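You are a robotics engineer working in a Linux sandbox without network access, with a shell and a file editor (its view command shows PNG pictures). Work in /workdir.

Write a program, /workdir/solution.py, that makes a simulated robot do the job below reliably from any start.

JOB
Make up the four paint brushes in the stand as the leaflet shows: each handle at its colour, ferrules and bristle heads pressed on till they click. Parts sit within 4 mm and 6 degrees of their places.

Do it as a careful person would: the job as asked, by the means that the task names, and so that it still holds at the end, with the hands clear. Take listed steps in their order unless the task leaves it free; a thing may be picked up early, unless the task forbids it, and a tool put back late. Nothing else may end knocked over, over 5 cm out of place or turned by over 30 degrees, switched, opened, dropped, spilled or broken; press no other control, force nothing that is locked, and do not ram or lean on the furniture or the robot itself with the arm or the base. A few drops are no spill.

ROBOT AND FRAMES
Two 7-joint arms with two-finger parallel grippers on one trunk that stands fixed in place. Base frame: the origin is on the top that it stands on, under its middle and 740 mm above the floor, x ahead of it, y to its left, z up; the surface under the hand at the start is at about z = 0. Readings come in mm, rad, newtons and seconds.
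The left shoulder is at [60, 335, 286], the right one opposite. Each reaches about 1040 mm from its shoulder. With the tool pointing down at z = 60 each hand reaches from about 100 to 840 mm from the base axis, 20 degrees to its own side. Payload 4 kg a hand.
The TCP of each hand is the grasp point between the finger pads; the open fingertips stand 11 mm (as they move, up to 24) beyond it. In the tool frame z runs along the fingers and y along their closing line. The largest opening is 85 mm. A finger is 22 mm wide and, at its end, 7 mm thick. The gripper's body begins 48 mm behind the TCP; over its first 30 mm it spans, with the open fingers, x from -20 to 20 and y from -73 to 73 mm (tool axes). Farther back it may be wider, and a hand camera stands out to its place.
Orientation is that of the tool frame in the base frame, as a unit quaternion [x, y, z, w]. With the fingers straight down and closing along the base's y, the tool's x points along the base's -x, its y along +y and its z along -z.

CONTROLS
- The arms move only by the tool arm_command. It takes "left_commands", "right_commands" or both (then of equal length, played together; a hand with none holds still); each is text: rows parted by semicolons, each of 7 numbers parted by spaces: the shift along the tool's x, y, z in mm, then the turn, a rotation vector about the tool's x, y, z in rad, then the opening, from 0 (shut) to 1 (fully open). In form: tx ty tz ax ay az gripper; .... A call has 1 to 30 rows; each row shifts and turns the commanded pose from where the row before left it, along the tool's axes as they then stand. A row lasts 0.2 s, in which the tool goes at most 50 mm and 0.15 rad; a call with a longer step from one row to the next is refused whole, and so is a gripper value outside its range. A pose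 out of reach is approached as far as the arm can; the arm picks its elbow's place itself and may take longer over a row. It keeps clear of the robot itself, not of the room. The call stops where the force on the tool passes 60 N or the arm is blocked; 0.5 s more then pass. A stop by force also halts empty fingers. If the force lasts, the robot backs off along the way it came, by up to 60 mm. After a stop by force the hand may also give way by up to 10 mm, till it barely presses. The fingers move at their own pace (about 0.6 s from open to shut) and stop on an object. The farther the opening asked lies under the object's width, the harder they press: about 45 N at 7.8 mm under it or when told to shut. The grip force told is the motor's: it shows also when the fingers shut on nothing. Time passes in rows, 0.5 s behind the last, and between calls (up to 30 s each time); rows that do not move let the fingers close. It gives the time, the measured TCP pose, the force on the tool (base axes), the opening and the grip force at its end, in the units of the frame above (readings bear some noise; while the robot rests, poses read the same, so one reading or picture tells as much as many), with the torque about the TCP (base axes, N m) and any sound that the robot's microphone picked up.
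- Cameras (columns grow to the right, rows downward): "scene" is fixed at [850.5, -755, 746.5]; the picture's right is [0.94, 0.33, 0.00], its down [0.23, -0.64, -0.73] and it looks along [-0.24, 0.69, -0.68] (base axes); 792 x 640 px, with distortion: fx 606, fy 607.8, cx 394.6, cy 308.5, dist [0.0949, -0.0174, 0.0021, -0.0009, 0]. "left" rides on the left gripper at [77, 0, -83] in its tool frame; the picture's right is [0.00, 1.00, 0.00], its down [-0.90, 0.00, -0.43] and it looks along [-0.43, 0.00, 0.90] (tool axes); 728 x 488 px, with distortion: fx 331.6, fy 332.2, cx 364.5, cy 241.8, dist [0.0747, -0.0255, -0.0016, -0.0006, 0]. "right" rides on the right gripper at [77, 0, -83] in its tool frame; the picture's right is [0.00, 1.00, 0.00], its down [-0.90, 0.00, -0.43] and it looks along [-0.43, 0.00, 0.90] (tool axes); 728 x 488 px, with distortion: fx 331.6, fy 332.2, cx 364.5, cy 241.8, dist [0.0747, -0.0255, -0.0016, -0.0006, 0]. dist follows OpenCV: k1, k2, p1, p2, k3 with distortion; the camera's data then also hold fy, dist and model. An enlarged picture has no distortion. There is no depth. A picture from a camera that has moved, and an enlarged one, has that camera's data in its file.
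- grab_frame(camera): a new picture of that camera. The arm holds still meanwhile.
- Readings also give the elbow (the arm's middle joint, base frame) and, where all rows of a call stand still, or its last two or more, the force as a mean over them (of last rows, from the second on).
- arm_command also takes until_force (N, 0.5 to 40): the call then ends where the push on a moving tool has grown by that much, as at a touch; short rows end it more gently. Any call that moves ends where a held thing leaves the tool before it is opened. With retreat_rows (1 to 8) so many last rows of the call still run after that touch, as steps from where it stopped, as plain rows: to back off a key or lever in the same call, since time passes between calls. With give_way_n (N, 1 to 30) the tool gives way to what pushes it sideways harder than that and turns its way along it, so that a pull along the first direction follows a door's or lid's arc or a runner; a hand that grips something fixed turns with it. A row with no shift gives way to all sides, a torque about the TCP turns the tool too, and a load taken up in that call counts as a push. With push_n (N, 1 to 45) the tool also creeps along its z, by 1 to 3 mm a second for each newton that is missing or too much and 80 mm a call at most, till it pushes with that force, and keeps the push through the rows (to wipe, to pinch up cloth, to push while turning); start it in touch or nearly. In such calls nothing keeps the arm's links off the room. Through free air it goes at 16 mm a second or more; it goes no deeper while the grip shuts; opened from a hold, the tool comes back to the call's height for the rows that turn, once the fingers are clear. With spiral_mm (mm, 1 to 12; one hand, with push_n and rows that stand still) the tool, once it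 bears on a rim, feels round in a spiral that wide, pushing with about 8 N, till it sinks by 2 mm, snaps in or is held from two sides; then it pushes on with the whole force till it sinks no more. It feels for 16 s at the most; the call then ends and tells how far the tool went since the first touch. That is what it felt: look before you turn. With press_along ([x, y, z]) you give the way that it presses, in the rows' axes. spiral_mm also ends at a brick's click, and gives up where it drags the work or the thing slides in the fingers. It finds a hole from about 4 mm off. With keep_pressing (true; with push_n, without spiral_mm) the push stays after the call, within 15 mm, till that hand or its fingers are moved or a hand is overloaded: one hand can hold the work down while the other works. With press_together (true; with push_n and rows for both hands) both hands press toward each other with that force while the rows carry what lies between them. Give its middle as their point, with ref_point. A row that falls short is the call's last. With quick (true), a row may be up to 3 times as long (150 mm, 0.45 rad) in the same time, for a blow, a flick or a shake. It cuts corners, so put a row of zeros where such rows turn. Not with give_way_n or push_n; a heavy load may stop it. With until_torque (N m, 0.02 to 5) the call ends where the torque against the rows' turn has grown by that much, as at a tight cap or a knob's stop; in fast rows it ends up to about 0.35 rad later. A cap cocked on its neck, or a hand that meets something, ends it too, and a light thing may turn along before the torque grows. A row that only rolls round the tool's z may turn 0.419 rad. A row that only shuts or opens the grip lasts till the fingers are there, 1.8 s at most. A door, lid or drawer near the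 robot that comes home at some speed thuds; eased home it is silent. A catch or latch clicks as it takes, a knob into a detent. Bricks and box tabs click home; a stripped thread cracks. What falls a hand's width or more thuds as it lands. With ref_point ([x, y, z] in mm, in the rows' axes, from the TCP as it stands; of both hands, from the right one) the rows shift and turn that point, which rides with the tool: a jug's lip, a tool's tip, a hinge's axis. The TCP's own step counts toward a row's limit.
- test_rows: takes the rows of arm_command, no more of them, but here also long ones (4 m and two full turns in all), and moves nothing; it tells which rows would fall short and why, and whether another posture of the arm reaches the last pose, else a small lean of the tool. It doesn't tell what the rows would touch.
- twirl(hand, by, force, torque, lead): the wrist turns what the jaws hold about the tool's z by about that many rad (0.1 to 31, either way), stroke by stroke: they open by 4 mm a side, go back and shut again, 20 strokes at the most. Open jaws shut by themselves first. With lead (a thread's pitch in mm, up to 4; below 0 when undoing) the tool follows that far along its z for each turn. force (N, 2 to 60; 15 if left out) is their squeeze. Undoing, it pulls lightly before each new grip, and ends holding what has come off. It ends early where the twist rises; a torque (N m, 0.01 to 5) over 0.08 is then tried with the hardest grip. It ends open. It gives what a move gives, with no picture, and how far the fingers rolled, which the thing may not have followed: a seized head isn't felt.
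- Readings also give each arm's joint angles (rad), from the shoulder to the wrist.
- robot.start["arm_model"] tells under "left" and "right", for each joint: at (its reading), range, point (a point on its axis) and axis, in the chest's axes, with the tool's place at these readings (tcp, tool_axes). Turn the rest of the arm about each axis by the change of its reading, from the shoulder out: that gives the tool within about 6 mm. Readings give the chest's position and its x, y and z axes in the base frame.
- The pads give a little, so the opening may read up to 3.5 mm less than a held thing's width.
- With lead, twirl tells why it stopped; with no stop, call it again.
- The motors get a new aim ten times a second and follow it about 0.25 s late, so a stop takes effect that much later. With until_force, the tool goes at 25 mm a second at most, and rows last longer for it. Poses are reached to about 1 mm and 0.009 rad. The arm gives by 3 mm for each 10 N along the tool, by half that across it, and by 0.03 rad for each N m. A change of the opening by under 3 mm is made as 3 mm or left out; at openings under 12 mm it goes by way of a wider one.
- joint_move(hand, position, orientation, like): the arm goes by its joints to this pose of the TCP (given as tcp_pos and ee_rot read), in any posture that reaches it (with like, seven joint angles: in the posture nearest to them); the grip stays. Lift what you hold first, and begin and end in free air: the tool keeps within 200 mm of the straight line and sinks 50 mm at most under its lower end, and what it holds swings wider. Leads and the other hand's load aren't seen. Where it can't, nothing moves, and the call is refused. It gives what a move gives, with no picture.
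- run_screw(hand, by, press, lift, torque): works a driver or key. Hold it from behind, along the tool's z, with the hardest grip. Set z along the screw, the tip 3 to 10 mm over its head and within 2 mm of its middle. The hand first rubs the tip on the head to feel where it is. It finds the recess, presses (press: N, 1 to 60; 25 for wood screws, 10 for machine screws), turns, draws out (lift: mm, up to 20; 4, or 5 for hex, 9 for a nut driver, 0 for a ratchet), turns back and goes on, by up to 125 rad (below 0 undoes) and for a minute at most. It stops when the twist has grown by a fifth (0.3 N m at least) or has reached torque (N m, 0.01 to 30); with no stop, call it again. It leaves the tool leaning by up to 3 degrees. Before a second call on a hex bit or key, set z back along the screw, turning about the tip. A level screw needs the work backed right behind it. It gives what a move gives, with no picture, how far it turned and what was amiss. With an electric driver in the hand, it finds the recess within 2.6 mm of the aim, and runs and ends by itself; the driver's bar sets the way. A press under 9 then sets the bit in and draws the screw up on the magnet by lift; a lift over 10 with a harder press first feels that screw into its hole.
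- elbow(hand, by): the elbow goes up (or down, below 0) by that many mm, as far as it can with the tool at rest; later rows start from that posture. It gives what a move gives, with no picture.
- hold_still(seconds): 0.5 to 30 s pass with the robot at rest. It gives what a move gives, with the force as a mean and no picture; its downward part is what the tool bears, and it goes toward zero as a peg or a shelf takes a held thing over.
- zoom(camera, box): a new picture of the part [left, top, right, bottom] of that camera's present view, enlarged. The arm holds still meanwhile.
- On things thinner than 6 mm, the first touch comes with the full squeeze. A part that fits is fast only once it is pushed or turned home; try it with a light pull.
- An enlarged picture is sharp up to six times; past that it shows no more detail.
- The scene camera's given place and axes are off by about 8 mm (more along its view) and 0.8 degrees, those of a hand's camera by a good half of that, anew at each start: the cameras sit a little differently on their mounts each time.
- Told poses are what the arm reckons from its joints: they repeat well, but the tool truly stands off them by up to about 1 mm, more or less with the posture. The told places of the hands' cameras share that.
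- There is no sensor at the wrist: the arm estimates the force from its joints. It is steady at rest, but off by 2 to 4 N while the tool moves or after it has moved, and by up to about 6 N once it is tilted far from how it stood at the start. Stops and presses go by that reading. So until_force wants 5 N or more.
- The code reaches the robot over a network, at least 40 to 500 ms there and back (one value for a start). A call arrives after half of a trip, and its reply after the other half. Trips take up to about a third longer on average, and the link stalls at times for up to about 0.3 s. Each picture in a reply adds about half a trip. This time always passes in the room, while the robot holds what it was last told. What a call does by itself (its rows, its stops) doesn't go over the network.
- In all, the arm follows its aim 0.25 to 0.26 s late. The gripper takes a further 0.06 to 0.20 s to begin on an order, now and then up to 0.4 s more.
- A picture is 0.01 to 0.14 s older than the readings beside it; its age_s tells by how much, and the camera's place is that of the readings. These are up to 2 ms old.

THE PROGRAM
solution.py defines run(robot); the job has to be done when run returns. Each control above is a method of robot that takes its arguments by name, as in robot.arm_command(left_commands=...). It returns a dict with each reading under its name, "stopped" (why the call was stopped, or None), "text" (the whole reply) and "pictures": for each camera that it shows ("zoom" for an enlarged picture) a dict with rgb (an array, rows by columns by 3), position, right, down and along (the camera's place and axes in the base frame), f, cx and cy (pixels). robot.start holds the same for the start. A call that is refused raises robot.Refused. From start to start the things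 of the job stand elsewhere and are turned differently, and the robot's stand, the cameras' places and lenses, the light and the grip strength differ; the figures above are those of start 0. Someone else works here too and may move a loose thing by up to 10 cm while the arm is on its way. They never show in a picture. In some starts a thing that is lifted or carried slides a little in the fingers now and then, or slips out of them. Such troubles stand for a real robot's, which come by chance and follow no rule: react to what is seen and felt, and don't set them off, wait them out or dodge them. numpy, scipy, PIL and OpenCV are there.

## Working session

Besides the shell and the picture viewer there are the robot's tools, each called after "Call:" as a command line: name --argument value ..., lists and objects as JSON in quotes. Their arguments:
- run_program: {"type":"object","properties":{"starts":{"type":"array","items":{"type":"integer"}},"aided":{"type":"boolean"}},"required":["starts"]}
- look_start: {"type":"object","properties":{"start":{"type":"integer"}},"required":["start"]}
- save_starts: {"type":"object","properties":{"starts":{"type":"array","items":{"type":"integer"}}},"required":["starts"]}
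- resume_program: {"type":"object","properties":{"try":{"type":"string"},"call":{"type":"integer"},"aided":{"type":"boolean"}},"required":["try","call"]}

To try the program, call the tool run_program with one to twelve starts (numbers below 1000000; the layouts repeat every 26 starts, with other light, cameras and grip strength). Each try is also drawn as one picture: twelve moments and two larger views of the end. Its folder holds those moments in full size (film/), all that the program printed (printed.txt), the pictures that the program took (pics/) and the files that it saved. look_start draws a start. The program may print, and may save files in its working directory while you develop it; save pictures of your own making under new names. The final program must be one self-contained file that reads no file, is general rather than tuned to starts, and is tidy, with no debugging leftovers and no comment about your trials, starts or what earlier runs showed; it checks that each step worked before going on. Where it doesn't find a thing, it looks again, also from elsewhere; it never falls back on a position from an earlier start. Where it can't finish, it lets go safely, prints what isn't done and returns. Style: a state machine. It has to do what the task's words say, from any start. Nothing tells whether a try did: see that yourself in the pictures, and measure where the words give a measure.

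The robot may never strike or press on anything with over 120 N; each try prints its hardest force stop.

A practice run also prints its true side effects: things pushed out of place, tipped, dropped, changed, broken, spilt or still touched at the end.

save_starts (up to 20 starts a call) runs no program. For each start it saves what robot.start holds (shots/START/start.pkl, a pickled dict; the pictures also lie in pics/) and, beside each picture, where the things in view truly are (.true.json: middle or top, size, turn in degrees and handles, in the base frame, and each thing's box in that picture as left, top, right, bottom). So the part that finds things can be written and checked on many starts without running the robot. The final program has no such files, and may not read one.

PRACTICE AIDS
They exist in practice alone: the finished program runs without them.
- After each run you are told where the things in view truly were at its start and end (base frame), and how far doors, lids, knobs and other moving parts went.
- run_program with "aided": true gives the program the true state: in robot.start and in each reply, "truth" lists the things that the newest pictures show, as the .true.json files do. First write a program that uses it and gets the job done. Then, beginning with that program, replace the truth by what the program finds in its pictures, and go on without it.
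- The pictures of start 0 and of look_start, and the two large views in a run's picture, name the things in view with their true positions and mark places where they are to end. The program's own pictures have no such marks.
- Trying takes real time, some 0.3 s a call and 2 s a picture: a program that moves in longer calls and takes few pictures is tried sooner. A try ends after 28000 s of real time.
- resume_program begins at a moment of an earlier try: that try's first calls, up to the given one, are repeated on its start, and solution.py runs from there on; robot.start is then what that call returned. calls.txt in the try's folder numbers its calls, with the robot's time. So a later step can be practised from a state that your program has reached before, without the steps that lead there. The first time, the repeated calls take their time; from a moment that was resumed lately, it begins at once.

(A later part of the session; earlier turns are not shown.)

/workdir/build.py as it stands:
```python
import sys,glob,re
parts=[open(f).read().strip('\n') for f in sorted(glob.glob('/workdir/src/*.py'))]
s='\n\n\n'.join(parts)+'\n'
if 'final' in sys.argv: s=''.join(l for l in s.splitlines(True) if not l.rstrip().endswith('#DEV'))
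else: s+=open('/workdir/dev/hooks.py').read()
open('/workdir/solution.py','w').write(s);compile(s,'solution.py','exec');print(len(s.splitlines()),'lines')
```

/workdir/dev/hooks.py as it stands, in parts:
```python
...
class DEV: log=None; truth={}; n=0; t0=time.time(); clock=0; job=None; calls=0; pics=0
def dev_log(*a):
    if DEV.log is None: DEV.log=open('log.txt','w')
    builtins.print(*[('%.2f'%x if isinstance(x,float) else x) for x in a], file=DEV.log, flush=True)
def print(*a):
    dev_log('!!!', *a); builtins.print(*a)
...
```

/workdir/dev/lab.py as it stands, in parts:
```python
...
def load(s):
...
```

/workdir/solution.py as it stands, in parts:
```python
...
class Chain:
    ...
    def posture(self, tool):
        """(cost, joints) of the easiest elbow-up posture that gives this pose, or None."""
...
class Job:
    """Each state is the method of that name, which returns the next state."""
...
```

Call:
run_program --starts '[78,79,80,81,82,83,84,85,86,87,88,89]'

```text
start 78: the program ran to its end; ended at 1090 s after 613 calls; force stops 0; side effects: none; picture: runs/042_start78/film.png
truly, at the start (base frame, mm): blue brush handle middle [482.0, -375.0, 17.0], turned 90.0 degrees; orange brush handle middle [482.0, -270.0, 17.0], turned 90.0 degrees; yellow brush handle middle [481.0, 240.0, 17.0], turned 90.0 degrees; red brush handle middle [481.0, 330.0, 17.0], turned 90.0 degrees; double tin ferrule middle [680.0, -425.0, 18.0], turned 9.0 degrees; twin bristle head middle [633.0, 30.0, 44.0], turned 90.0 degrees; twin bristle head middle [703.0, 48.0, 14.0], turned 103.0 degrees; wide tin ferrule middle [648.0, -223.0, 18.0], turned 157.0 degrees; wide bristle head middle [633.0, 176.0, 44.0], turned 90.0 degrees;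 medium tin ferrule middle [573.0, -183.0, 18.0], turned 140.0 degrees; medium bristle head middle [633.0, 262.0, 44.0], turned 90.0 degrees; narrow tin ferrule middle [613.0, -41.0, 18.0], turned 174.0 degrees; narrow bristle head middle [633.0, 330.0, 44.0], turned 90.0 degrees; brush leaflet middle [200.0, -47.0, 133.0], turned 82.0 degrees; brush stand middle [483.0, -15.0, 40.0], turned 90.0 degrees; brush job board middle [533.0, -15.0, 9.0], turned 90.0 degrees
truly, at the end (base frame, mm): blue brush handle middle [483.0, -139.0, 102.0], turned -90.0 degrees; orange brush handle middle [483.0, -39.0, 102.0], turned -90.0 degrees; yellow brush handle middle [483.0, 45.0, 102.0], turned -90.0 degrees; red brush handle middle [483.0, 113.0, 102.0], turned -90.0 degrees; double tin ferrule middle [483.0, -140.0, 185.0], turned 90.0 degrees; twin bristle head middle [483.0, -120.0, 218.0], turned 90.0 degrees; twin bristle head middle [483.0, -159.0, 217.0], turned 90.0 degrees; wide tin ferrule middle [483.0, -39.0, 185.0], turned 90.0 degrees; wide bristle head middle [483.0, -39.0, 218.0], turned 90.0 degrees; medium tin ferrule middle [483.0, 45.0, 185.0], turned 90.0 degrees; medium bristle head middle [483.0, 45.0, 218.0], turned 90.0 degrees; narrow tin ferrule middle [483.0, 113.0, 185.0], turned 90.0 degrees; narrow bristle head middle [483.0, 113.0, 218.0], turned 90.0 degrees
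ALIGN: the double ferrule slipped out of the left hand
All four brushes are made up.

start 79: the program ran to its end; ended at 923 s after 568 calls; force stops 0; side effects: none; picture: runs/042_start79/film.png
truly, at the start (base frame, mm): blue brush handle middle [532.0, -325.0, 17.0], turned 90.0 degrees; orange brush handle middle [532.0, -220.0, 17.0], turned 90.0 degrees; yellow brush handle middle [532.0, 290.0, 17.0], turned 90.0 degrees; red brush handle middle [532.0, 380.0, 17.0], turned 90.0 degrees; double tin ferrule middle [693.0, -365.0, 18.0], turned 10.0 degrees; twin bristle head middle [729.0, 93.0, 15.0], turned 164.0 degrees; twin bristle head middle [624.0, 208.0, 15.0], turned -120.0 degrees; wide tin ferrule middle [662.0, -195.0, 18.0], turned -119.0 degrees; wide bristle head middle [683.0, 226.0, 44.0], turned 90.0 degrees; medium tin ferrule middle [683.0, -120.0, 26.0], turned 90.0 degrees; medium bristle head middle [683.0, 312.0, 44.0], turned 90.0 degrees; narrow tin ferrule middle [762.0, 16.0, 13.0], turned -8.0 degrees; narrow bristle head middle [683.0, 379.0, 44.0], turned 90.0 degrees; brush leaflet middle [244.0, -22.0, 133.0], turned 74.0 degrees; brush stand middle [533.0, 35.0, 40.0], turned 90.0 degrees; brush job board middle [583.0, 35.0, 9.0], turned 90.0 degrees
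truly, at the end (base frame, mm): blue brush handle middle [533.0, -90.0, 102.0], turned -90.0 degrees; orange brush handle middle [533.0, 10.0, 102.0], turned -90.0 degrees; yellow brush handle middle [533.0, 95.0, 102.0], turned -90.0 degrees; red brush handle middle [533.0, 163.0, 102.0], turned -90.0 degrees; double tin ferrule middle [533.0, -90.0, 185.0], turned 90.0 degrees; twin bristle head middle [533.0, -109.0, 218.0], turned 90.0 degrees; twin bristle head middle [533.0, -70.0, 218.0], turned 90.0 degrees; wide tin ferrule middle [533.0, 10.0, 185.0], turned 90.0 degrees; wide bristle head middle [533.0, 10.0, 218.0], turned 90.0 degrees; medium tin ferrule middle [533.0, 95.0, 185.0], turned 90.0 degrees; medium bristle head middle [533.0, 95.0, 218.0], turned -90.0 degrees; narrow tin ferrule middle [533.0, 163.0, 185.0], turned 90.0 degrees; narrow bristle head middle [533.0, 163.0, 218.0], turned -90.0 degrees
All four brushes are made up.

start 80: the program ran to its end; ended at 1024 s after 566 calls; force stops 0; side effects: none; picture: runs/042_start80/film.png
truly, at the start (base frame, mm): blue brush handle middle [676.0, -278.0, 17.0], turned 135.0 degrees; orange brush handle middle [602.0, -204.0, 17.0], turned 135.0 degrees; yellow brush handle middle [241.0, 157.0, 17.0], turned 135.0 degrees; red brush handle middle [178.0, 220.0, 17.0], turned 135.0 degrees; double tin ferrule middle [843.0, -150.0, 18.0], turned -64.0 degrees; twin bristle head middle [497.0, 115.0, 44.0], turned 135.0 degrees; twin bristle head middle [363.0, 143.0, 15.0], turned -143.0 degrees; wide tin ferrule middle [664.0, -80.0, 18.0], turned -150.0 degrees; wide bristle head middle [394.0, 218.0, 44.0], turned 135.0 degrees; medium tin ferrule middle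 [596.0, -62.0, 18.0], turned 89.0 degrees; medium bristle head middle [333.0, 279.0, 44.0], turned 135.0 degrees; narrow tin ferrule middle [653.0, 47.0, 18.0], turned 157.0 degrees; narrow bristle head middle [285.0, 327.0, 44.0], turned 135.0 degrees; brush leaflet middle [278.0, -220.0, 133.0], turned 133.0 degrees; brush stand middle [423.0, -23.0, 40.0], turned 135.0 degrees; brush job board middle [458.0, 13.0, 9.0], turned 135.0 degrees
truly, at the end (base frame, mm): blue brush handle middle [511.0, -111.0, 102.0], turned -45.0 degrees; orange brush handle middle [440.0, -41.0, 102.0], turned -45.0 degrees; yellow brush handle middle [380.0, 19.0, 102.0], turned -45.0 degrees; red brush handle middle [332.0, 67.0, 102.0], turned -45.0 degrees; double tin ferrule middle [511.0, -111.0, 185.0], turned 135.0 degrees; twin bristle head middle [497.0, -98.0, 218.0], turned 136.0 degrees; twin bristle head middle [525.0, -125.0, 218.0], turned 135.0 degrees; wide tin ferrule middle [440.0, -41.0, 185.0], turned 135.0 degrees; wide bristle head middle [440.0, -41.0, 218.0], turned 135.0 degrees; medium tin ferrule middle [380.0, 19.0, 185.0], turned 135.0 degrees; medium bristle head middle [380.0, 19.0, 218.0], turned 135.0 degrees; narrow tin ferrule middle [332.0, 67.0, 185.0], turned 136.0 degrees; narrow bristle head middle [332.0, 67.0, 218.0], turned 135.0 degrees; brush leaflet middle [278.0, -220.0, 133.0], turned 133.0 degrees; brush stand middle [423.0, -23.0, 40.0], turned 135.0 degrees
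All four brushes are made up.

start 81: the program ran to its end; ended at 1155 s after 636 calls; force stops 0; side effects: none; picture: runs/042_start81/film.png
truly, at the start (base frame, mm): blue brush handle middle [482.0, -375.0, 17.0], turned 90.0 degrees; orange brush handle middle [482.0, -270.0, 17.0], turned 90.0 degrees; yellow brush handle middle [481.0, 240.0, 17.0], turned 90.0 degrees; red brush handle middle [481.0, 330.0, 17.0], turned 90.0 degrees; double tin ferrule middle [622.0, -424.0, 18.0], turned 73.0 degrees; twin bristle head middle [692.0, 44.0, 15.0], turned 16.0 degrees; twin bristle head middle [702.0, 128.0, 14.0], turned -38.0 degrees; wide tin ferrule middle [614.0, -251.0, 18.0], turned 167.0 degrees; wide bristle head middle [633.0, 176.0, 44.0], turned 90.0 degrees; medium tin ferrule middle [597.0, -146.0, 18.0], turned -85.0 degrees; medium bristle head middle [633.0, 262.0, 44.0], turned 90.0 degrees; narrow tin ferrule middle [678.0, -104.0, 18.0], turned -2.0 degrees; narrow bristle head middle [633.0, 330.0, 44.0], turned 90.0 degrees; brush stand middle [483.0, -15.0, 40.0], turned 90.0 degrees; brush job board middle [533.0, -15.0, 9.0], turned 90.0 degrees; brush leaflet middle [192.0, 21.0, 133.0], turned 89.0 degrees
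truly, at the end (base frame, mm): blue brush handle middle [483.0, -140.0, 102.0], turned -90.0 degrees; orange brush handle middle [483.0, -40.0, 102.0], turned -90.0 degrees; yellow brush handle middle [483.0, 45.0, 102.0], turned -90.0 degrees; red brush handle middle [483.0, 113.0, 102.0], turned -90.0 degrees; double tin ferrule middle [483.0, -140.0, 185.0], turned 90.0 degrees; twin bristle head middle [483.0, -121.0, 218.0], turned 91.0 degrees; twin bristle head middle [483.0, -160.0, 218.0], turned -90.0 degrees; wide tin ferrule middle [483.0, -40.0, 185.0], turned 90.0 degrees; wide bristle head middle [483.0, -40.0, 218.0], turned 90.0 degrees; medium tin ferrule middle [483.0, 45.0, 185.0], turned 90.0 degrees; medium bristle head middle [483.0, 45.0, 218.0], turned 90.0 degrees; narrow tin ferrule middle [483.0, 113.0, 185.0], turned 90.0 degrees; narrow bristle head middle [483.0, 113.0, 218.0], turned 90.0 degrees; brush leaflet middle [192.0, 21.0, 133.0], turned 89.0 degrees
ALIGN: the yellow handle slipped out of the right hand
HAND_OVER: the narrow ferrule slipped out of the right hand
All four brushes are made up.

start 82: the program ran to its end; ended at 961 s after 566 calls; force stops 0; side effects: none; picture: runs/042_start82/film.png
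truly, at the start (base frame, mm): blue brush handle middle [217.0, -181.0, 17.0], turned 45.0 degrees; orange brush handle middle [291.0, -107.0, 17.0], turned 45.0 degrees; yellow brush handle middle [652.0, 253.0, 17.0], turned 45.0 degrees; red brush handle middle [715.0, 317.0, 17.0], turned 45.0 degrees; double tin ferrule middle [343.0, -340.0, 18.0], turned -32.0 degrees; twin bristle head middle [632.0, -45.0, 15.0], turned 106.0 degrees; twin bristle head middle [697.0, 19.0, 15.0], turned -18.0 degrees; wide tin ferrule middle [402.0, -211.0, 26.0], turned 45.0 degrees; wide bristle head middle [713.0, 101.0, 44.0], turned 45.0 degrees; medium tin ferrule middle [453.0, -79.0, 18.0], turned -109.0 degrees; medium bristle head middle [774.0, 162.0, 44.0], turned 45.0 degrees; narrow tin ferrule middle [561.0, -96.0, 18.0], turned -67.0 degrees; narrow bristle head middle [822.0, 209.0, 44.0], turned 45.0 degrees; brush leaflet middle [381.0, 342.0, 133.0], turned 43.0 degrees; brush stand middle [472.0, 72.0, 40.0], turned 45.0 degrees; brush job board middle [508.0, 37.0, 9.0], turned 45.0 degrees
truly, at the end (base frame, mm): blue brush handle middle [384.0, -16.0, 102.0], turned -135.0 degrees; orange brush handle middle [454.0, 54.0, 102.0], turned -135.0 degrees; yellow brush handle middle [515.0, 115.0, 102.0], turned -135.0 degrees; red brush handle middle [563.0, 163.0, 102.0], turned -135.0 degrees; double tin ferrule middle [384.0, -16.0, 185.0], turned 45.0 degrees; twin bristle head middle [370.0, -30.0, 218.0], turned 45.0 degrees; twin bristle head middle [398.0, -2.0, 218.0], turned 45.0 degrees; wide tin ferrule middle [454.0, 54.0, 185.0], turned 45.0 degrees; wide bristle head middle [454.0, 54.0, 218.0], turned 45.0 degrees; medium tin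 ferrule middle [515.0, 115.0, 185.0], turned 45.0 degrees; medium bristle head middle [515.0, 115.0, 218.0], turned 45.0 degrees; narrow tin ferrule middle [563.0, 163.0, 185.0], turned 45.0 degrees; narrow bristle head middle [563.0, 163.0, 218.0], turned 46.0 degrees; brush leaflet middle [381.0, 342.0, 133.0], turned 43.0 degrees; brush stand middle [473.0, 72.0, 40.0], turned 45.0 degrees
All four brushes are made up.

start 83: the program ran to its end; ended at 966 s after 570 calls; force stops 0; side effects: none; picture: runs/042_start83/film.png
truly, at the start (base frame, mm): blue brush handle middle [482.0, -375.0, 17.0], turned 90.0 degrees; orange brush handle middle [482.0, -270.0, 17.0], turned 90.0 degrees; yellow brush handle middle [481.0, 240.0, 17.0], turned 90.0 degrees; red brush handle middle [481.0, 330.0, 17.0], turned 90.0 degrees; double tin ferrule middle [640.0, -419.0, 18.0], turned 119.0 degrees; twin bristle head middle [689.0, 49.0, 15.0], turned 138.0 degrees; twin bristle head middle [584.0, 161.0, 15.0], turned -7.0 degrees; wide tin ferrule middle [639.0, -238.0, 18.0], turned 15.0 degrees; wide bristle head middle [633.0, 176.0, 44.0], turned 90.0 degrees; medium tin ferrule middle [694.0, -138.0, 18.0], turned 132.0 degrees; medium bristle head middle [633.0, 262.0, 44.0], turned 90.0 degrees; narrow tin ferrule middle [654.0, -44.0, 18.0], turned 107.0 degrees; narrow bristle head middle [633.0, 330.0, 44.0], turned 90.0 degrees; brush stand middle [483.0, -15.0, 40.0], turned 90.0 degrees; brush leaflet middle [218.0, 24.0, 133.0], turned 94.0 degrees; brush job board middle [533.0, -15.0, 9.0], turned 90.0 degrees
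truly, at the end (base frame, mm): blue brush handle middle [483.0, -140.0, 102.0], turned -90.0 degrees; orange brush handle middle [483.0, -40.0, 102.0], turned -90.0 degrees; yellow brush handle middle [483.0, 45.0, 102.0], turned -90.0 degrees; red brush handle middle [483.0, 113.0, 102.0], turned -90.0 degrees; double tin ferrule middle [483.0, -140.0, 185.0], turned 90.0 degrees; twin bristle head middle [483.0, -159.0, 218.0], turned 89.0 degrees; twin bristle head middle [483.0, -120.0, 218.0], turned 90.0 degrees; wide tin ferrule middle [483.0, -40.0, 185.0], turned 90.0 degrees; wide bristle head middle [483.0, -40.0, 218.0], turned 90.0 degrees; medium tin ferrule middle [483.0, 45.0, 185.0], turned 90.0 degrees; medium bristle head middle [483.0, 45.0, 218.0], turned -90.0 degrees; narrow tin ferrule middle [483.0, 113.0, 185.0], turned 90.0 degrees; narrow bristle head middle [483.0, 113.0, 218.0], turned -90.0 degrees; brush leaflet middle [218.0, 24.0, 133.0], turned 94.0 degrees
All four brushes are made up.

start 84: the program ran to its end; ended at 1112 s after 598 calls; force stops 0; side effects: none; picture: runs/042_start84/film.png
truly, at the start (base frame, mm): blue brush handle middle [712.0, -243.0, 17.0], turned 135.0 degrees; orange brush handle middle [637.0, -169.0, 17.0], turned 135.0 degrees; yellow brush handle middle [277.0, 192.0, 17.0], turned 135.0 degrees; red brush handle middle [213.0, 256.0, 17.0], turned 135.0 degrees; double tin ferrule middle [840.0, -76.0, 18.0], turned 52.0 degrees; twin bristle head middle [533.0, 150.0, 44.0], turned 135.0 degrees; twin bristle head middle [480.0, 270.0, 15.0], turned 24.0 degrees; wide tin ferrule middle [769.0, -45.0, 18.0], turned 22.0 degrees; wide bristle head middle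 [429.0, 254.0, 44.0], turned 135.0 degrees; medium tin ferrule middle [744.0, 38.0, 16.0], turned 137.0 degrees; medium bristle head middle [368.0, 315.0, 44.0], turned 135.0 degrees; narrow tin ferrule middle [668.0, 74.0, 18.0], turned 45.0 degrees; narrow bristle head middle [321.0, 362.0, 44.0], turned 135.0 degrees; brush stand middle [458.0, 13.0, 40.0], turned 135.0 degrees; brush leaflet middle [308.0, -234.0, 133.0], turned 139.0 degrees; brush job board middle [494.0, 48.0, 9.0], turned 135.0 degrees
truly, at the end (base frame, mm): blue brush handle middle [547.0, -76.0, 102.0], turned -45.0 degrees; orange brush handle middle [476.0, -5.0, 102.0], turned -45.0 degrees; yellow brush handle middle [416.0, 55.0, 102.0], turned -44.0 degrees; red brush handle middle [368.0, 103.0, 102.0], turned -45.0 degrees; double tin ferrule middle [547.0, -76.0, 185.0], turned 135.0 degrees; twin bristle head middle [533.0, -62.0, 218.0], turned 135.0 degrees; twin bristle head middle [561.0, -90.0, 218.0], turned 135.0 degrees; wide tin ferrule middle [476.0, -5.0, 185.0], turned 135.0 degrees; wide bristle head middle [476.0, -5.0, 218.0], turned 135.0 degrees; medium tin ferrule middle [416.0, 55.0, 185.0], turned 136.0 degrees; medium bristle head middle [416.0, 55.0, 218.0], turned 135.0 degrees; narrow tin ferrule middle [368.0, 103.0, 185.0], turned 135.0 degrees; narrow bristle head middle [368.0, 103.0, 218.0], turned 135.0 degrees; brush leaflet middle [308.0, -234.0, 133.0], turned 139.0 degrees
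HAND_OVER: the blue handle slipped out of the right hand
HAND_OVER: the narrow ferrule slipped out of the left hand
All four brushes are made up.

start 85: the program ran to its end; ended at 1008 s after 557 calls; force stops 0; side effects: none; picture: runs/042_start85/film.png
truly, at the start (base frame, mm): blue brush handle middle [217.0, -181.0, 17.0], turned 45.0 degrees; orange brush handle middle [291.0, -107.0, 17.0], turned 45.0 degrees; yellow brush handle middle [652.0, 253.0, 17.0], turned 45.0 degrees; red brush handle middle [715.0, 317.0, 17.0], turned 45.0 degrees; double tin ferrule middle [373.0, -289.0, 18.0], turned -75.0 degrees; twin bristle head middle [610.0, -3.0, 44.0], turned 45.0 degrees; twin bristle head middle [694.0, -3.0, 15.0], turned 121.0 degrees; wide tin ferrule middle [413.0, -195.0, 18.0], turned 110.0 degrees; wide bristle head middle [713.0, 101.0, 44.0], turned 45.0 degrees; medium tin ferrule middle [449.0, -127.0, 18.0], turned 22.0 degrees; medium bristle head middle [774.0, 162.0, 44.0], turned 45.0 degrees; narrow tin ferrule middle [578.0, -93.0, 18.0], turned -135.0 degrees; narrow bristle head middle [822.0, 209.0, 44.0], turned 45.0 degrees; brush leaflet middle [243.0, 232.0, 133.0], turned 54.0 degrees; brush stand middle [472.0, 72.0, 40.0], turned 45.0 degrees; brush job board middle [508.0, 37.0, 9.0], turned 45.0 degrees
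truly, at the end (base frame, mm): blue brush handle middle [384.0, -16.0, 102.0], turned -135.0 degrees; orange brush handle middle [455.0, 54.0, 102.0], turned -135.0 degrees; yellow brush handle middle [515.0, 115.0, 102.0], turned -135.0 degrees; red brush handle middle [563.0, 163.0, 102.0], turned -136.0 degrees; double tin ferrule middle [384.0, -16.0, 185.0], turned 45.0 degrees; twin bristle head middle [398.0, -2.0, 218.0], turned 45.0 degrees; twin bristle head middle [371.0, -30.0, 218.0], turned 45.0 degrees; wide tin ferrule middle [455.0, 54.0, 185.0], turned -135.0 degrees; wide bristle head middle [455.0, 55.0, 218.0], turned 45.0 degrees; medium tin ferrule middle [515.0, 115.0, 185.0], turned -135.0 degrees; medium bristle head middle [515.0, 115.0, 218.0], turned 45.0 degrees; narrow tin ferrule middle [563.0, 162.0, 185.0], turned 44.0 degrees; narrow bristle head middle [563.0, 162.0, 218.0], turned 45.0 degrees; brush leaflet middle [243.0, 232.0, 133.0], turned 54.0 degrees; brush stand middle [473.0, 72.0, 40.0], turned 45.0 degrees
All four brushes are made up.

start 86: the program ran to its end; ended at 1077 s after 586 calls; force stops 0; side effects: none; picture: runs/042_start86/film.png
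truly, at the start (base frame, mm): blue brush handle middle [217.0, -181.0, 17.0], turned 45.0 degrees; orange brush handle middle [291.0, -107.0, 17.0], turned 45.0 degrees; yellow brush handle middle [652.0, 253.0, 17.0], turned 45.0 degrees; red brush handle middle [715.0, 317.0, 17.0], turned 45.0 degrees; double tin ferrule middle [319.0, -340.0, 18.0], turned 17.0 degrees; twin bristle head middle [677.0, -44.0, 13.0], turned -147.0 degrees; twin bristle head middle [717.0, 0.0, 13.0], turned 109.0 degrees; wide tin ferrule middle [381.0, -206.0, 18.0], turned 47.0 degrees; wide bristle head middle [713.0, 101.0, 44.0], turned 45.0 degrees; medium tin ferrule middle [477.0, -193.0, 18.0], turned 62.0 degrees; medium bristle head middle [774.0, 162.0, 44.0], turned 45.0 degrees; narrow tin ferrule middle [570.0, -122.0, 18.0], turned -37.0 degrees; narrow bristle head middle [822.0, 209.0, 44.0], turned 45.0 degrees; brush leaflet middle [280.0, 224.0, 133.0], turned 45.0 degrees; brush stand middle [472.0, 72.0, 40.0], turned 45.0 degrees; brush job board middle [508.0, 37.0, 9.0], turned 45.0 degrees
truly, at the end (base frame, mm): blue brush handle middle [384.0, -16.0, 102.0], turned -135.0 degrees; orange brush handle middle [455.0, 54.0, 102.0], turned -135.0 degrees; yellow brush handle middle [515.0, 114.0, 102.0], turned -135.0 degrees; red brush handle middle [563.0, 162.0, 102.0], turned -135.0 degrees; double tin ferrule middle [384.0, -16.0, 185.0], turned -135.0 degrees; twin bristle head middle [371.0, -30.0, 218.0], turned 45.0 degrees; twin bristle head middle [398.0, -2.0, 218.0], turned 45.0 degrees; wide tin ferrule middle [455.0, 54.0, 185.0], turned -135.0 degrees; wide bristle head middle [455.0, 54.0, 218.0], turned 45.0 degrees; medium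 tin ferrule middle [515.0, 114.0, 185.0], turned 45.0 degrees; medium bristle head middle [515.0, 114.0, 218.0], turned 45.0 degrees; narrow tin ferrule middle [563.0, 162.0, 185.0], turned 46.0 degrees; narrow bristle head middle [563.0, 162.0, 218.0], turned 45.0 degrees; brush leaflet middle [280.0, 224.0, 133.0], turned 45.0 degrees; brush stand middle [473.0, 72.0, 40.0], turned 45.0 degrees
All four brushes are made up.

start 87: the program ran to its end; ended at 999 s after 562 calls; force stops 0; side effects: none; picture: runs/042_start87/film.png
truly, at the start (base frame, mm): blue brush handle middle [217.0, -181.0, 17.0], turned 45.0 degrees; orange brush handle middle [291.0, -107.0, 17.0], turned 45.0 degrees; yellow brush handle middle [652.0, 253.0, 17.0], turned 45.0 degrees; red brush handle middle [715.0, 317.0, 17.0], turned 45.0 degrees; double tin ferrule middle [336.0, -349.0, 18.0], turned -10.0 degrees; twin bristle head middle [626.0, -39.0, 44.0], turned 66.0 degrees; twin bristle head middle [667.0, -5.0, 15.0], turned -54.0 degrees; wide tin ferrule middle [407.0, -197.0, 18.0], turned 35.0 degrees; wide bristle head middle [713.0, 101.0, 44.0], turned 45.0 degrees; medium tin ferrule middle [513.0, -173.0, 18.0], turned 100.0 degrees; medium bristle head middle [774.0, 162.0, 44.0], turned 45.0 degrees; narrow tin ferrule middle [552.0, -86.0, 18.0], turned 36.0 degrees; narrow bristle head middle [822.0, 210.0, 44.0], turned 45.0 degrees; brush leaflet middle [344.0, 298.0, 133.0], turned 39.0 degrees; brush stand middle [472.0, 72.0, 40.0], turned 45.0 degrees; brush job board middle [508.0, 37.0, 9.0], turned 45.0 degrees
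truly, at the end (base frame, mm): blue brush handle middle [384.0, -16.0, 102.0], turned -135.0 degrees; orange brush handle middle [455.0, 54.0, 102.0], turned -135.0 degrees; yellow brush handle middle [515.0, 114.0, 102.0], turned -135.0 degrees; red brush handle middle [563.0, 162.0, 102.0], turned -135.0 degrees; double tin ferrule middle [384.0, -16.0, 185.0], turned 45.0 degrees; twin bristle head middle [370.0, -30.0, 218.0], turned -135.0 degrees; twin bristle head middle [397.0, -3.0, 218.0], turned -135.0 degrees; wide tin ferrule middle [455.0, 54.0, 185.0], turned -135.0 degrees; wide bristle head middle [455.0, 54.0, 218.0], turned 45.0 degrees; medium tin ferrule middle [515.0, 114.0, 185.0], turned 45.0 degrees; medium bristle head middle [515.0, 114.0, 218.0], turned 46.0 degrees; narrow tin ferrule middle [563.0, 162.0, 185.0], turned 45.0 degrees; narrow bristle head middle [563.0, 162.0, 218.0], turned 45.0 degrees; brush leaflet middle [344.0, 298.0, 133.0], turned 39.0 degrees; brush stand middle [472.0, 72.0, 40.0], turned 45.0 degrees
All four brushes are made up.

start 88: the program ran to its end; ended at 935 s after 548 calls; force stops 0; side effects: none; picture: runs/042_start88/film.png
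truly, at the start (base frame, mm): blue brush handle middle [712.0, -243.0, 17.0], turned 135.0 degrees; orange brush handle middle [637.0, -169.0, 17.0], turned 135.0 degrees; yellow brush handle middle [277.0, 192.0, 17.0], turned 135.0 degrees; red brush handle middle [213.0, 256.0, 17.0], turned 135.0 degrees; double tin ferrule middle [869.0, -100.0, 18.0], turned -123.0 degrees; twin bristle head middle [533.0, 150.0, 44.0], turned 135.0 degrees; twin bristle head middle [535.0, 226.0, 15.0], turned 111.0 degrees; wide tin ferrule middle [748.0, -99.0, 18.0], turned -139.0 degrees; wide bristle head middle [429.0, 254.0, 44.0], turned 135.0 degrees; medium tin ferrule middle [728.0, 22.0, 18.0], turned -56.0 degrees; medium bristle head middle [368.0, 315.0, 44.0], turned 135.0 degrees; narrow tin ferrule middle [602.0, -20.0, 18.0], turned -90.0 degrees; narrow bristle head middle [321.0, 362.0, 44.0], turned 135.0 degrees; brush stand middle [458.0, 13.0, 40.0], turned 135.0 degrees; brush leaflet middle [257.0, -163.0, 133.0], turned 144.0 degrees; brush job board middle [494.0, 48.0, 9.0], turned 135.0 degrees
truly, at the end (base frame, mm): blue brush handle middle [547.0, -75.0, 102.0], turned -45.0 degrees; orange brush handle middle [476.0, -5.0, 102.0], turned -45.0 degrees; yellow brush handle middle [416.0, 55.0, 102.0], turned -45.0 degrees; red brush handle middle [368.0, 103.0, 102.0], turned -45.0 degrees; double tin ferrule middle [547.0, -75.0, 185.0], turned 135.0 degrees; twin bristle head middle [533.0, -62.0, 218.0], turned -44.0 degrees; twin bristle head middle [560.0, -89.0, 218.0], turned 135.0 degrees; wide tin ferrule middle [476.0, -5.0, 185.0], turned -45.0 degrees; wide bristle head middle [476.0, -5.0, 218.0], turned 135.0 degrees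; medium tin ferrule middle [416.0, 55.0, 185.0], turned 135.0 degrees; medium bristle head middle [416.0, 55.0, 218.0], turned 135.0 degrees; narrow tin ferrule middle [368.0, 103.0, 185.0], turned 135.0 degrees; narrow bristle head middle [368.0, 104.0, 218.0], turned 135.0 degrees; brush leaflet middle [257.0, -163.0, 133.0], turned 144.0 degrees
All four brushes are made up.

start 89: the program ran to its end; ended at 1757 s after 736 calls; force stops 0; side effects: none; picture: runs/042_start89/film.png
truly, at the start (base frame, mm): blue brush handle middle [217.0, -181.0, 17.0], turned 45.0 degrees; orange brush handle middle [291.0, -107.0, 17.0], turned 45.0 degrees; yellow brush handle middle [652.0, 253.0, 17.0], turned 45.0 degrees; red brush handle middle [715.0, 317.0, 17.0], turned 45.0 degrees; double tin ferrule middle [281.0, -332.0, 18.0], turned 148.0 degrees; twin bristle head middle [631.0, -46.0, 15.0], turned 127.0 degrees; twin bristle head middle [623.0, 92.0, 15.0], turned 59.0 degrees; wide tin ferrule middle [423.0, -221.0, 18.0], turned 57.0 degrees; wide bristle head middle [713.0, 101.0, 44.0], turned 45.0 degrees; medium tin ferrule middle [533.0, -170.0, 18.0], turned -113.0 degrees; medium bristle head middle [774.0, 162.0, 44.0], turned 45.0 degrees; narrow tin ferrule middle [583.0, -85.0, 18.0], turned -85.0 degrees; narrow bristle head middle [822.0, 209.0, 44.0], turned 45.0 degrees; brush leaflet middle [366.0, 340.0, 133.0], turned 50.0 degrees; brush stand middle [472.0, 72.0, 40.0], turned 45.0 degrees; brush job board middle [508.0, 37.0, 9.0], turned 45.0 degrees
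truly, at the end (base frame, mm): blue brush handle middle [384.0, -17.0, 102.0], turned -135.0 degrees; orange brush handle middle [455.0, 54.0, 102.0], turned -135.0 degrees; yellow brush handle middle [515.0, 115.0, 102.0], turned -135.0 degrees; red brush handle middle [563.0, 163.0, 102.0], turned -136.0 degrees; double tin ferrule middle [384.0, -17.0, 185.0], turned -135.0 degrees; twin bristle head middle [398.0, -3.0, 218.0], turned 45.0 degrees; twin bristle head middle [370.0, -31.0, 218.0], turned 45.0 degrees; wide tin ferrule middle [455.0, 54.0, 185.0], turned -135.0 degrees; wide bristle head middle [455.0, 54.0, 218.0], turned 45.0 degrees; medium tin ferrule middle [515.0, 115.0, 185.0], turned 45.0 degrees; medium bristle head middle [515.0, 115.0, 218.0], turned -135.0 degrees; narrow tin ferrule middle [563.0, 163.0, 185.0], turned 45.0 degrees; narrow bristle head middle [563.0, 163.0, 218.0], turned 45.0 degrees; brush leaflet middle [366.0, 340.0, 133.0], turned 50.0 degrees; brush stand middle [473.0, 72.0, 40.0], turned 45.0 degrees
ALIGN: the right arm fell short
ALIGN: the right arm fell short
ALIGN: the right arm fell short
ALIGN: the right arm fell short
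ALIGN: the right arm fell short
ALIGN: the right arm fell short
HAND_OVER: the right arm fell short
HAND_OVER: the right arm fell short
HAND_OVER: the right arm fell short
SET_DOWN: the right arm fell short
SET_DOWN: the right arm fell short
SET_DOWN: the right arm fell short
SET_DOWN: the right arm fell short
SET_DOWN: the right arm fell short
SET_DOWN: the right arm fell short
SET_DOWN: the right arm fell short
SET_DOWN: the right arm fell short
SET_DOWN: the right arm fell short
SET_DOWN: the right arm fell short
SET_DOWN: the right arm fell short
HAND_OVER: the right arm fell short
HAND_OVER: the right arm fell short
HAND_OVER: the right arm fell short
HAND_OVER: the right arm fell short
HAND_OVER: the right arm fell short
All four brushes are made up.
```

View /workdir/runs/042_start89/film.png

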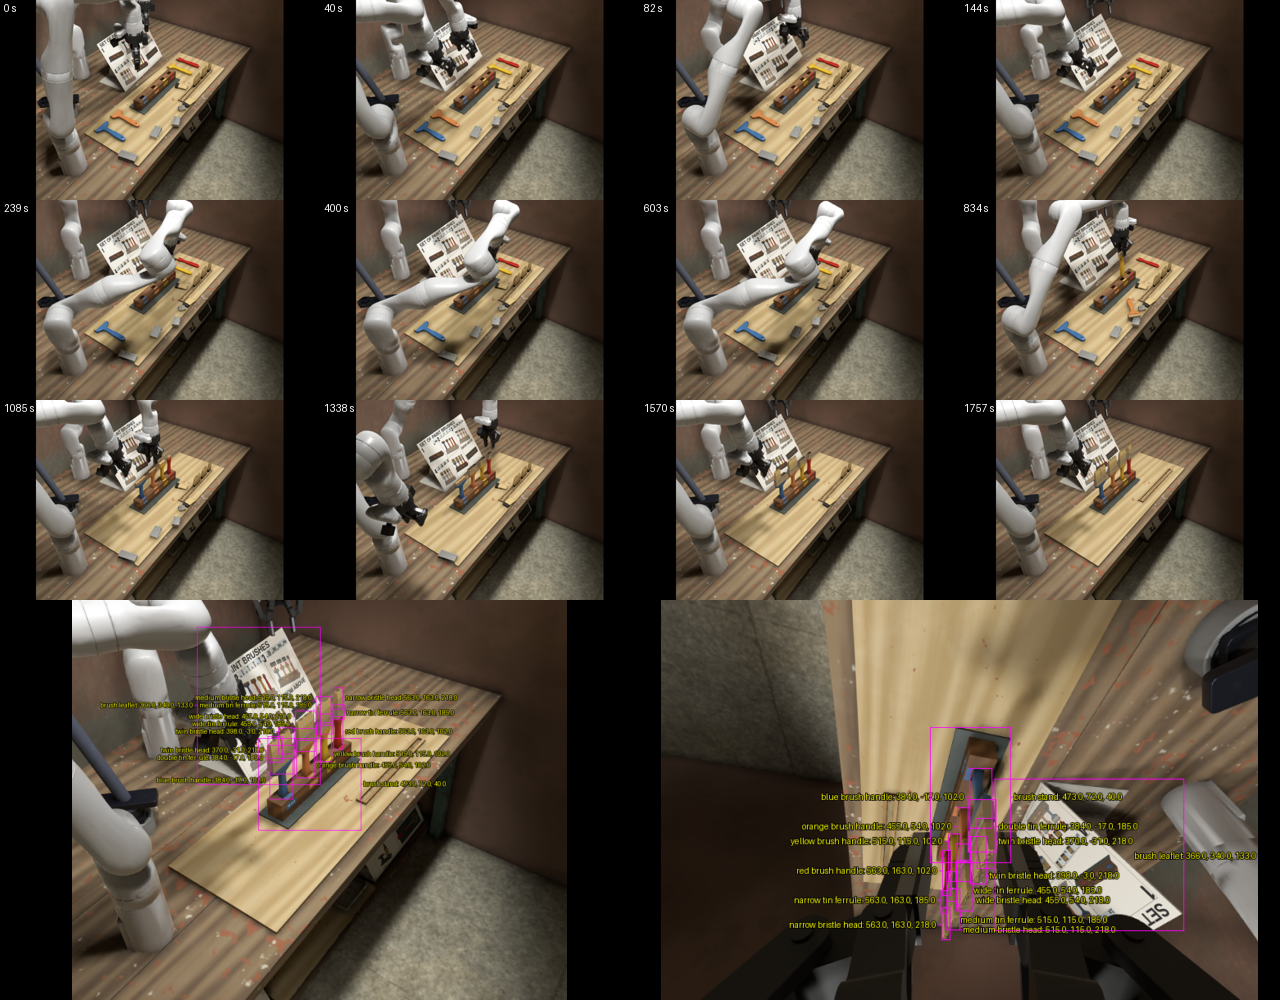

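```bash
cd /workdir && grep -n "joint_move\|elbow\|hold_still" runs/042_start89/calls.txt | cut -d: -f2- | tr '\n' ';' | cut -c1-1800; echo; cat runs/042_start89/printed.txt | uniq -c; ls runs/042_start89; python build.py
```

```text
7 19.2 s elbow;12 29.8 s elbow;20 45.4 s elbow;25 57.5 s elbow;27 62.3 s elbow;40 93.5 s elbow;43 98.1 s elbow;47 105.1 s elbow;84 208.3 s elbow;86 213.0 s elbow;96 231.1 s elbow;97 232.8 s hold_still;99 234.9 s elbow;100 236.6 s hold_still;102 238.8 s elbow;103 240.5 s hold_still;105 242.7 s elbow;106 244.3 s hold_still;108 246.6 s elbow;109 248.3 s hold_still;111 250.6 s elbow;112 252.3 s hold_still;115 256.5 s elbow;116 258.2 s hold_still;118 260.9 s elbow;119 262.5 s hold_still;121 265.2 s elbow;122 266.9 s hold_still;124 299.1 s elbow;125 300.8 s hold_still;127 333.0 s elbow;128 334.7 s hold_still;130 366.9 s elbow;131 368.6 s hold_still;133 400.8 s elbow;134 402.5 s hold_still;136 434.7 s elbow;137 436.4 s hold_still;139 468.6 s elbow;140 470.3 s hold_still;142 502.5 s elbow;143 504.2 s hold_still;145 536.4 s elbow;146 538.0 s hold_still;148 570.3 s elbow;149 571.9 s hold_still;151 604.1 s elbow;152 606.0 s hold_still;154 639.0 s elbow;155 640.7 s hold_still;157 651.0 s elbow;165 680.4 s elbow;180 712.6 s elbow;181 714.3 s hold_still;183 717.0 s elbow;185 724.2 s elbow;191 736.2 s elbow;192 737.9 s hold_still;194 740.9 s elbow;196 748.4 s elbow;199 756.5 s elbow;200 758.2 s hold_still;202 761.4 s elbow;204 768.6 s elbow;207 776.7 s elbow;208 778.4 s hold_still;210 781.1 s elbow;212 788.4 s elbow;215 796.3 s elbow;216 798.0 s hold_still;218 800.9 s elbow;220 808.1 s elbow;248 859.4 s elbow;324 1007.5 s elbow;335 1026.9 s elbow;337 1032.3 s elbow;380 1125.2 s elbow;421 1205.1 s elbow;489 1339.5 s elbow;546 1457.6 s elbow;

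      6 ALIGN: the right arm fell short
      3 HAND_OVER: the right arm fell short
     11 SET_DOWN: the right arm fell short
      5 HAND_OVER: the right arm fell short
      1 All four brushes are made up.
calls.txt
film
film.png
pics
printed.txt
solution.py
2567 lines
```

```bash
cd /workdir && cat >> dev/hooks.py <<'EOF'
CUT=0
if CUT:
    _ds=dev_state
    class Cut(BaseException): pass
    def dev_state(job,state):
        _ds(job,state)
        if DEV.calls>CUT: raise Cut()
    _travel=Job.travel
    def travel(self,arm,goal):
        p=arm.chain.posture(goal);dev_log('   travel',arm.name,DEV.calls,goal[:3,3],p and np.round(p[1],2).tolist())
        pickle.dump((arm.name,goal,[(a.tool,a.joints,a.opening,a.grip,a.load and a.load.name) for a in self.bench.arms]),open('fits/t%03d.pkl'%DEV.calls,'wb')) if os.path.isdir('fits') else 0
        return _travel(self,arm,goal)
    Job.travel=travel
    def run(robot):
        try: Job(robot).run()
        except Cut: pass
EOF
python build.py && sed -i 's/^CUT=0/CUT=104/' solution.py && python -c "import solution"
```

```text
2583 lines
```

Call:
run_program --starts '[89]' --aided true

```text
start 89: the program ran to its end; ended at 245 s after 105 calls; force stops 0; side effects: none; picture: runs/043_start89/film.png
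truly, at the start (base frame, mm): blue brush handle middle [217.0, -181.0, 17.0], turned 45.0 degrees; orange brush handle middle [291.0, -107.0, 17.0], turned 45.0 degrees; yellow brush handle middle [652.0, 253.0, 17.0], turned 45.0 degrees; red brush handle middle [715.0, 317.0, 17.0], turned 45.0 degrees; double tin ferrule middle [281.0, -332.0, 18.0], turned 148.0 degrees; twin bristle head middle [631.0, -46.0, 15.0], turned 127.0 degrees; twin bristle head middle [623.0, 92.0, 15.0], turned 59.0 degrees; wide tin ferrule middle [423.0, -221.0, 18.0], turned 57.0 degrees; wide bristle head middle [713.0, 101.0, 44.0], turned 45.0 degrees; medium tin ferrule middle [533.0, -170.0, 18.0], turned -113.0 degrees; medium bristle head middle [774.0, 162.0, 44.0], turned 45.0 degrees; narrow tin ferrule middle [583.0, -85.0, 18.0], turned -85.0 degrees; narrow bristle head middle [822.0, 209.0, 44.0], turned 45.0 degrees; brush leaflet middle [366.0, 340.0, 133.0], turned 50.0 degrees; brush stand middle [472.0, 72.0, 40.0], turned 45.0 degrees; brush job board middle [508.0, 37.0, 9.0], turned 45.0 degrees
truly, at the end (base frame, mm): blue brush handle middle [217.0, -181.0, 17.0], turned 45.0 degrees; orange brush handle middle [455.0, 55.0, 102.0], turned -135.0 degrees; yellow brush handle middle [652.0, 253.0, 17.0], turned 45.0 degrees; red brush handle middle [715.0, 317.0, 17.0], turned 45.0 degrees; double tin ferrule middle [281.0, -332.0, 18.0], turned 148.0 degrees; twin bristle head middle [631.0, -46.0, 15.0], turned 127.0 degrees; twin bristle head middle [623.0, 92.0, 15.0], turned 59.0 degrees; wide tin ferrule middle [423.0, -221.0, 18.0], turned 57.0 degrees; wide bristle head middle [714.0, 101.0, 44.0], turned 45.0 degrees; medium tin ferrule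 middle [533.0, -170.0, 18.0], turned -113.0 degrees; medium bristle head middle [774.0, 162.0, 44.0], turned 45.0 degrees; narrow tin ferrule middle [583.0, -85.0, 18.0], turned -85.0 degrees; narrow bristle head middle [822.0, 209.0, 44.0], turned 45.0 degrees; brush stand middle [472.0, 72.0, 40.0], turned 45.0 degrees; brush job board middle [508.0, 37.0, 9.0], turned 45.0 degrees; brush leaflet middle [366.0, 340.0, 133.0], turned 50.0 degrees
```

```bash
cd /workdir && cp final_v42.py solution.py; grep -v "hardest press\|fit " runs/043_start89/log.txt | sed 's/ real .* call/ call/; s/ rss.*//' | grep -A60 "== APPROACH" | cut -c1-200 | head -40; awk '$2=="r" && $1>=40' runs/043_start89/trace.txt | cut -c1-170; python - <<'EOF'
import pickle
print(pickle.load(open('/workdir/shots/11/start.pkl','rb'))['arm_model']['right']['range'])
EOF
```

```text
== APPROACH orange handle left call 68
   travel right 68 [ 207.6 -297.8  387. ] [-0.52, -0.53, -0.0, 2.0, -0.34, 1.63, -1.69]
   elbow 13.19 [ 4.8 74.9  8.9] [0.3 0. ]
   travel left 70 [ 315.1 -132.5   87.7] [1.07, 0.74, 0.0, 1.51, -0.0, 0.89, -0.28]
== PICK orange handle left call 74
== CARRY orange handle left call 81
== HAND_OVER orange handle left call 81
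   travel left 82 [465.  -97.4  92.8] [0.43, 0.9, 0.0, 1.52, -1.01, 0.98, -0.91]
   travel right 83 [ 415.  -221.3  199.5] [-0.33, 0.3, 0.0, 2.29, -1.13, 0.9, 0.84]
== CARRY orange handle right call 92
== ALIGN orange handle right call 92
   travel left 92 [437.1 281.4 386.3] [-0.14, 0.12, 0.0, 1.53, -0.34, 1.49, -1.57]
   travel right 93 [454.4  54.2 272.6] [0.77, 0.61, -0.0, 1.12, -0.0, 1.41, 0.01]
== INSERT orange handle right call 97
insert 1.06 [-1.6 -2.   2.8]
== PRESS orange handle right call 100
== LET_GO orange handle right call 100
let go [-4.3 -3.5  2.9] [454.5  54.  179.1]
== VERIFY orange handle right call 103
== CHOOSE orange handle right call 105
40 r [424.2  37.  301.9] z [0.18, 0.12, -0.98] F [ 0.3 -0.6  0.5] w 85.1 q [0.5, 0.39, -0.47, 1.45, 0.27, 1.13, -0.39]
42 r [446.9  21.6 269.9] z [0.04, 0.15, -0.99] F [-0.4  0.   2.5] w 85.1 q [0.31, 0.52, -0.61, 1.4, 0.24, 1.17, 0.26]
43 r [447.1  21.4 269.6] z [0.04, 0.15, -0.99] F [-0.6 -0.4  2.5] w 85.1 q [0.45, 0.47, -0.36, 1.41, 0.09, 1.15, 0.37]
44 r [477.1  12.9 252. ] z [-0.02, 0.21, -0.98] F [-2.6  0.1  2.1] w 85.1 q [0.28, 0.57, -0.5, 1.36, 0.09, 1.15, 0.92]
46 r [494.7  23.6 249.2] z [-0.07, 0.18, -0.98] F [-1.6  0.  -1.6] w 85.1 q [0.25, 0.7, -0.66, 1.19, 0.24, 1.3, 1.56]
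47 r [494.8  24.1 249.5] z [-0.07, 0.18, -0.98] F [-0.9  0.4 -2. ] w 85.1 q [0.44, 0.63, -0.27, 1.2, -0.03, 1.28, 1.75]
48 r [505.3  43.9 255.4] z [-0.09, 0.13, -0.99] F [-1.4 -0.6  0.3] w 85.1 q [0.42, 0.73, -0.42, 1.03, 0.12, 1.4, 2.31]
50 r [473.9 -35.6 319.1] z [-0.02, 0.14, -0.99] F [-1.   0.2  1.2] w 85.1 q [0.46, 0.45, -0.13, 1.25, -0.07, 1.39, 1.24]
51 r [ 424.7 -109.7  362.5] z [0.03, 0.14, -0.99] F [-1.4  0.1  0.2] w 85.1 q [0.53, 0.2, 0.09, 1.47, -0.13, 1.38, 0.08]
52 r [ 361.9 -172.7  384.8] z [0.1, 0.2, -0.97] F [-1.9  1.3  0.7] w 85.1 q [0.5, -0.07, 0.15, 1.7, -0.15, 1.35, -1.14]
53 r [ 293.  -214.8  386.8] z [0.18, 0.28, -0.94] F [1.  0.1 1.5] w 85.1 q [0.32, -0.33, 0.1, 1.92, -0.21, 1.32, -2.32]
63 r [328.  -88.6 380.1] z [0.14, -0.15, -0.98] F [ 0.3 -1.   1. ] w 85.1 q [0.68, 0.13, -0.26, 1.51, 0.24, 1.54, -1.74]
65 r [ 292.7 -214.3  387.1] z [0.18, 0.28, -0.94] F [ 0.2 -0.4  1. ] w 85.1 q [0.32, -0.33, 0.1, 1.91, -0.21, 1.32, -2.32]
69 r [ 207.7 -298.2  386.4] z [0.2, 0.27, -0.94] F [ 0.  -1.4  0.6] w 85.1 q [0.25, -0.59, 0.26, 2.01, -0.13, 1.5, -2.22]
70 r [ 208.  -298.1  386.4] z [0.2, 0.27, -0.94] F [ 0.5 -1.   0.6] w 85.1 q [-0.08, -0.55, 0.16, 2.01, -0.23, 1.54, -1.98]
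82 r [ 208.  -298.1  386.4] z [0.19, 0.27, -0.94] F [ 0.4 -1.   0.5] w 30.8 q [-0.08, -0.55, 0.16, 2.01, -0.23, 1.54, -1.98]
84 r [ 328.5 -217.9  317. ] z [0.16, 0.57, -0.8] F [-3.2 -2.  -0.6] w 30.8 q [0.55, -0.2, 0.71, 2.17, -0.56, 1.12, -0.72]
85 r [ 415.  -221.1  198.8] z [0.26, 0.66, -0.7] F [-1.5  1.6  2. ] w 30.8 q [0.08, 0.33, 0.53, 2.31, -1.19, 1.07, 0.94]
88 r [ 419.5 -207.7  184.8] z [0.27, 0.66, -0.7] F [0.9 0.3 1.4] w 30.8 q [0.1, 0.37, 0.5, 2.33, -1.27, 1.03, 1.0]
89 r [ 429.6 -182.5  159.3] z [0.28, 0.66, -0.7] F [-0.7 -1.5  1.7] w 30.8 q [0.14, 0.45, 0.45, 2.35, -1.43, 1.0, 1.09]
90 r [ 429.5 -182.9  159. ] z [0.27, 0.66, -0.7] F [-0.7 -1.5  1.3] w 16.7 q [0.14, 0.45, 0.45, 2.35, -1.43, 0.99, 1.09]
94 r [454.2  54.1 274. ] z [0.0, 0.0, -1.0] F [-0.7 -0.6 -1.2] w 16.7 q [0.98, 0.62, 0.41, 1.13, -0.24, 1.44, 0.18]
95 r [454.6  53.9 242.6] z [0.0, 0.0, -1.0] F [-0.5 -1.  -0.4] w 16.7 q [0.98, 0.63, 0.4, 1.2, -0.24, 1.35, 0.19]
98 r [454.9  54.6 241.8] z [-0.0, 0.02, -1.0] F [-0.6 -0.6 -0.7] w 16.7 q [0.97, 0.63, 0.4, 1.22, -0.25, 1.34, 0.2]
99 r [455.  55. 234.] z [-0.01, 0.02, -1.0] F [-2.2 -1.4 -0.9] w 16.7 q [0.98, 0.64, 0.42, 1.23, -0.28, 1.32, 0.22]
100 r [455.6  54.7 179.1] z [-0.01, 0.01, -1.0] F [-1.6 -2.   2.8] w 16.7 q [0.98, 0.7, 0.4, 1.31, -0.29, 1.2, 0.23]
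101 r [454.5  54.  179.1] z [-0.0, 0.02, -1.0] F [-4.3 -3.5  2.9] w 16.7 q [0.98, 0.68, 0.4, 1.34, -0.29, 1.17, 0.23]
102 r [455.4  54.6 179. ] z [0.01, 0.03, -1.0] F [-2.1 -2.1  1.6] w 32.7 q [0.98, 0.68, 0.4, 1.35, -0.29, 1.15, 0.23]
103 r [455.1  52.9 247.1] z [-0.0, 0.02, -1.0] F [-0.9  0.8 -0.3] w 32.7 q [0.97, 0.62, 0.4, 1.21, -0.25, 1.34, 0.2]
[[-3.05433, 3.05433], [-2.19911, 2.19911], [-3.05433, 3.05433], [0.03491, 2.53073], [-3.05433, 3.05433], [-2.04204, 2.04204], [-3.05433, 3.05433]]
```

```bash
cd /workdir && sed -n 66,100p runs/042_start89/calls.txt | tr '\n' ';'; cat > solution.py <<'EOF'
import pickle
def run(robot):
    s=robot.start
    for a in ('left','right'): print(a,s[a+'_tcp_pos'],s[a+'_ee_rot'],s[a+'_joint angles'],s[a+'_elbow'],s[a+'_width'])
    print([l[:250] for l in s['text'].split('\n') if l and not l.startswith(('left_','right_','chest','clock'))])
EOF
```

```text
66 144.8 s zoom;67 145.3 s zoom;68 145.8 s zoom;69 177.8 s arm_command;70 182.9 s arm_command;71 185.2 s arm_command;72 185.6 s zoom;73 186.1 s zoom;74 188.0 s arm_command;75 189.2 s arm_command;76 190.4 s arm_command;77 192.6 s arm_command;78 194.0 s arm_command;79 195.7 s arm_command;80 197.5 s arm_command;81 201.9 s arm_command;82 204.3 s arm_command;83 206.6 s arm_command;84 208.3 s elbow;85 210.4 s arm_command;86 213.0 s elbow;87 213.4 s zoom;88 213.9 s zoom;89 215.5 s arm_command;90 218.1 s arm_command;91 219.4 s arm_command;92 220.8 s arm_command;93 222.6 s arm_command;94 226.0 s arm_command;95 229.9 s arm_command;96 231.1 s elbow;97 232.8 s hold_still;98 233.8 s arm_command;99 234.9 s elbow;100 236.6 s hold_still;
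```

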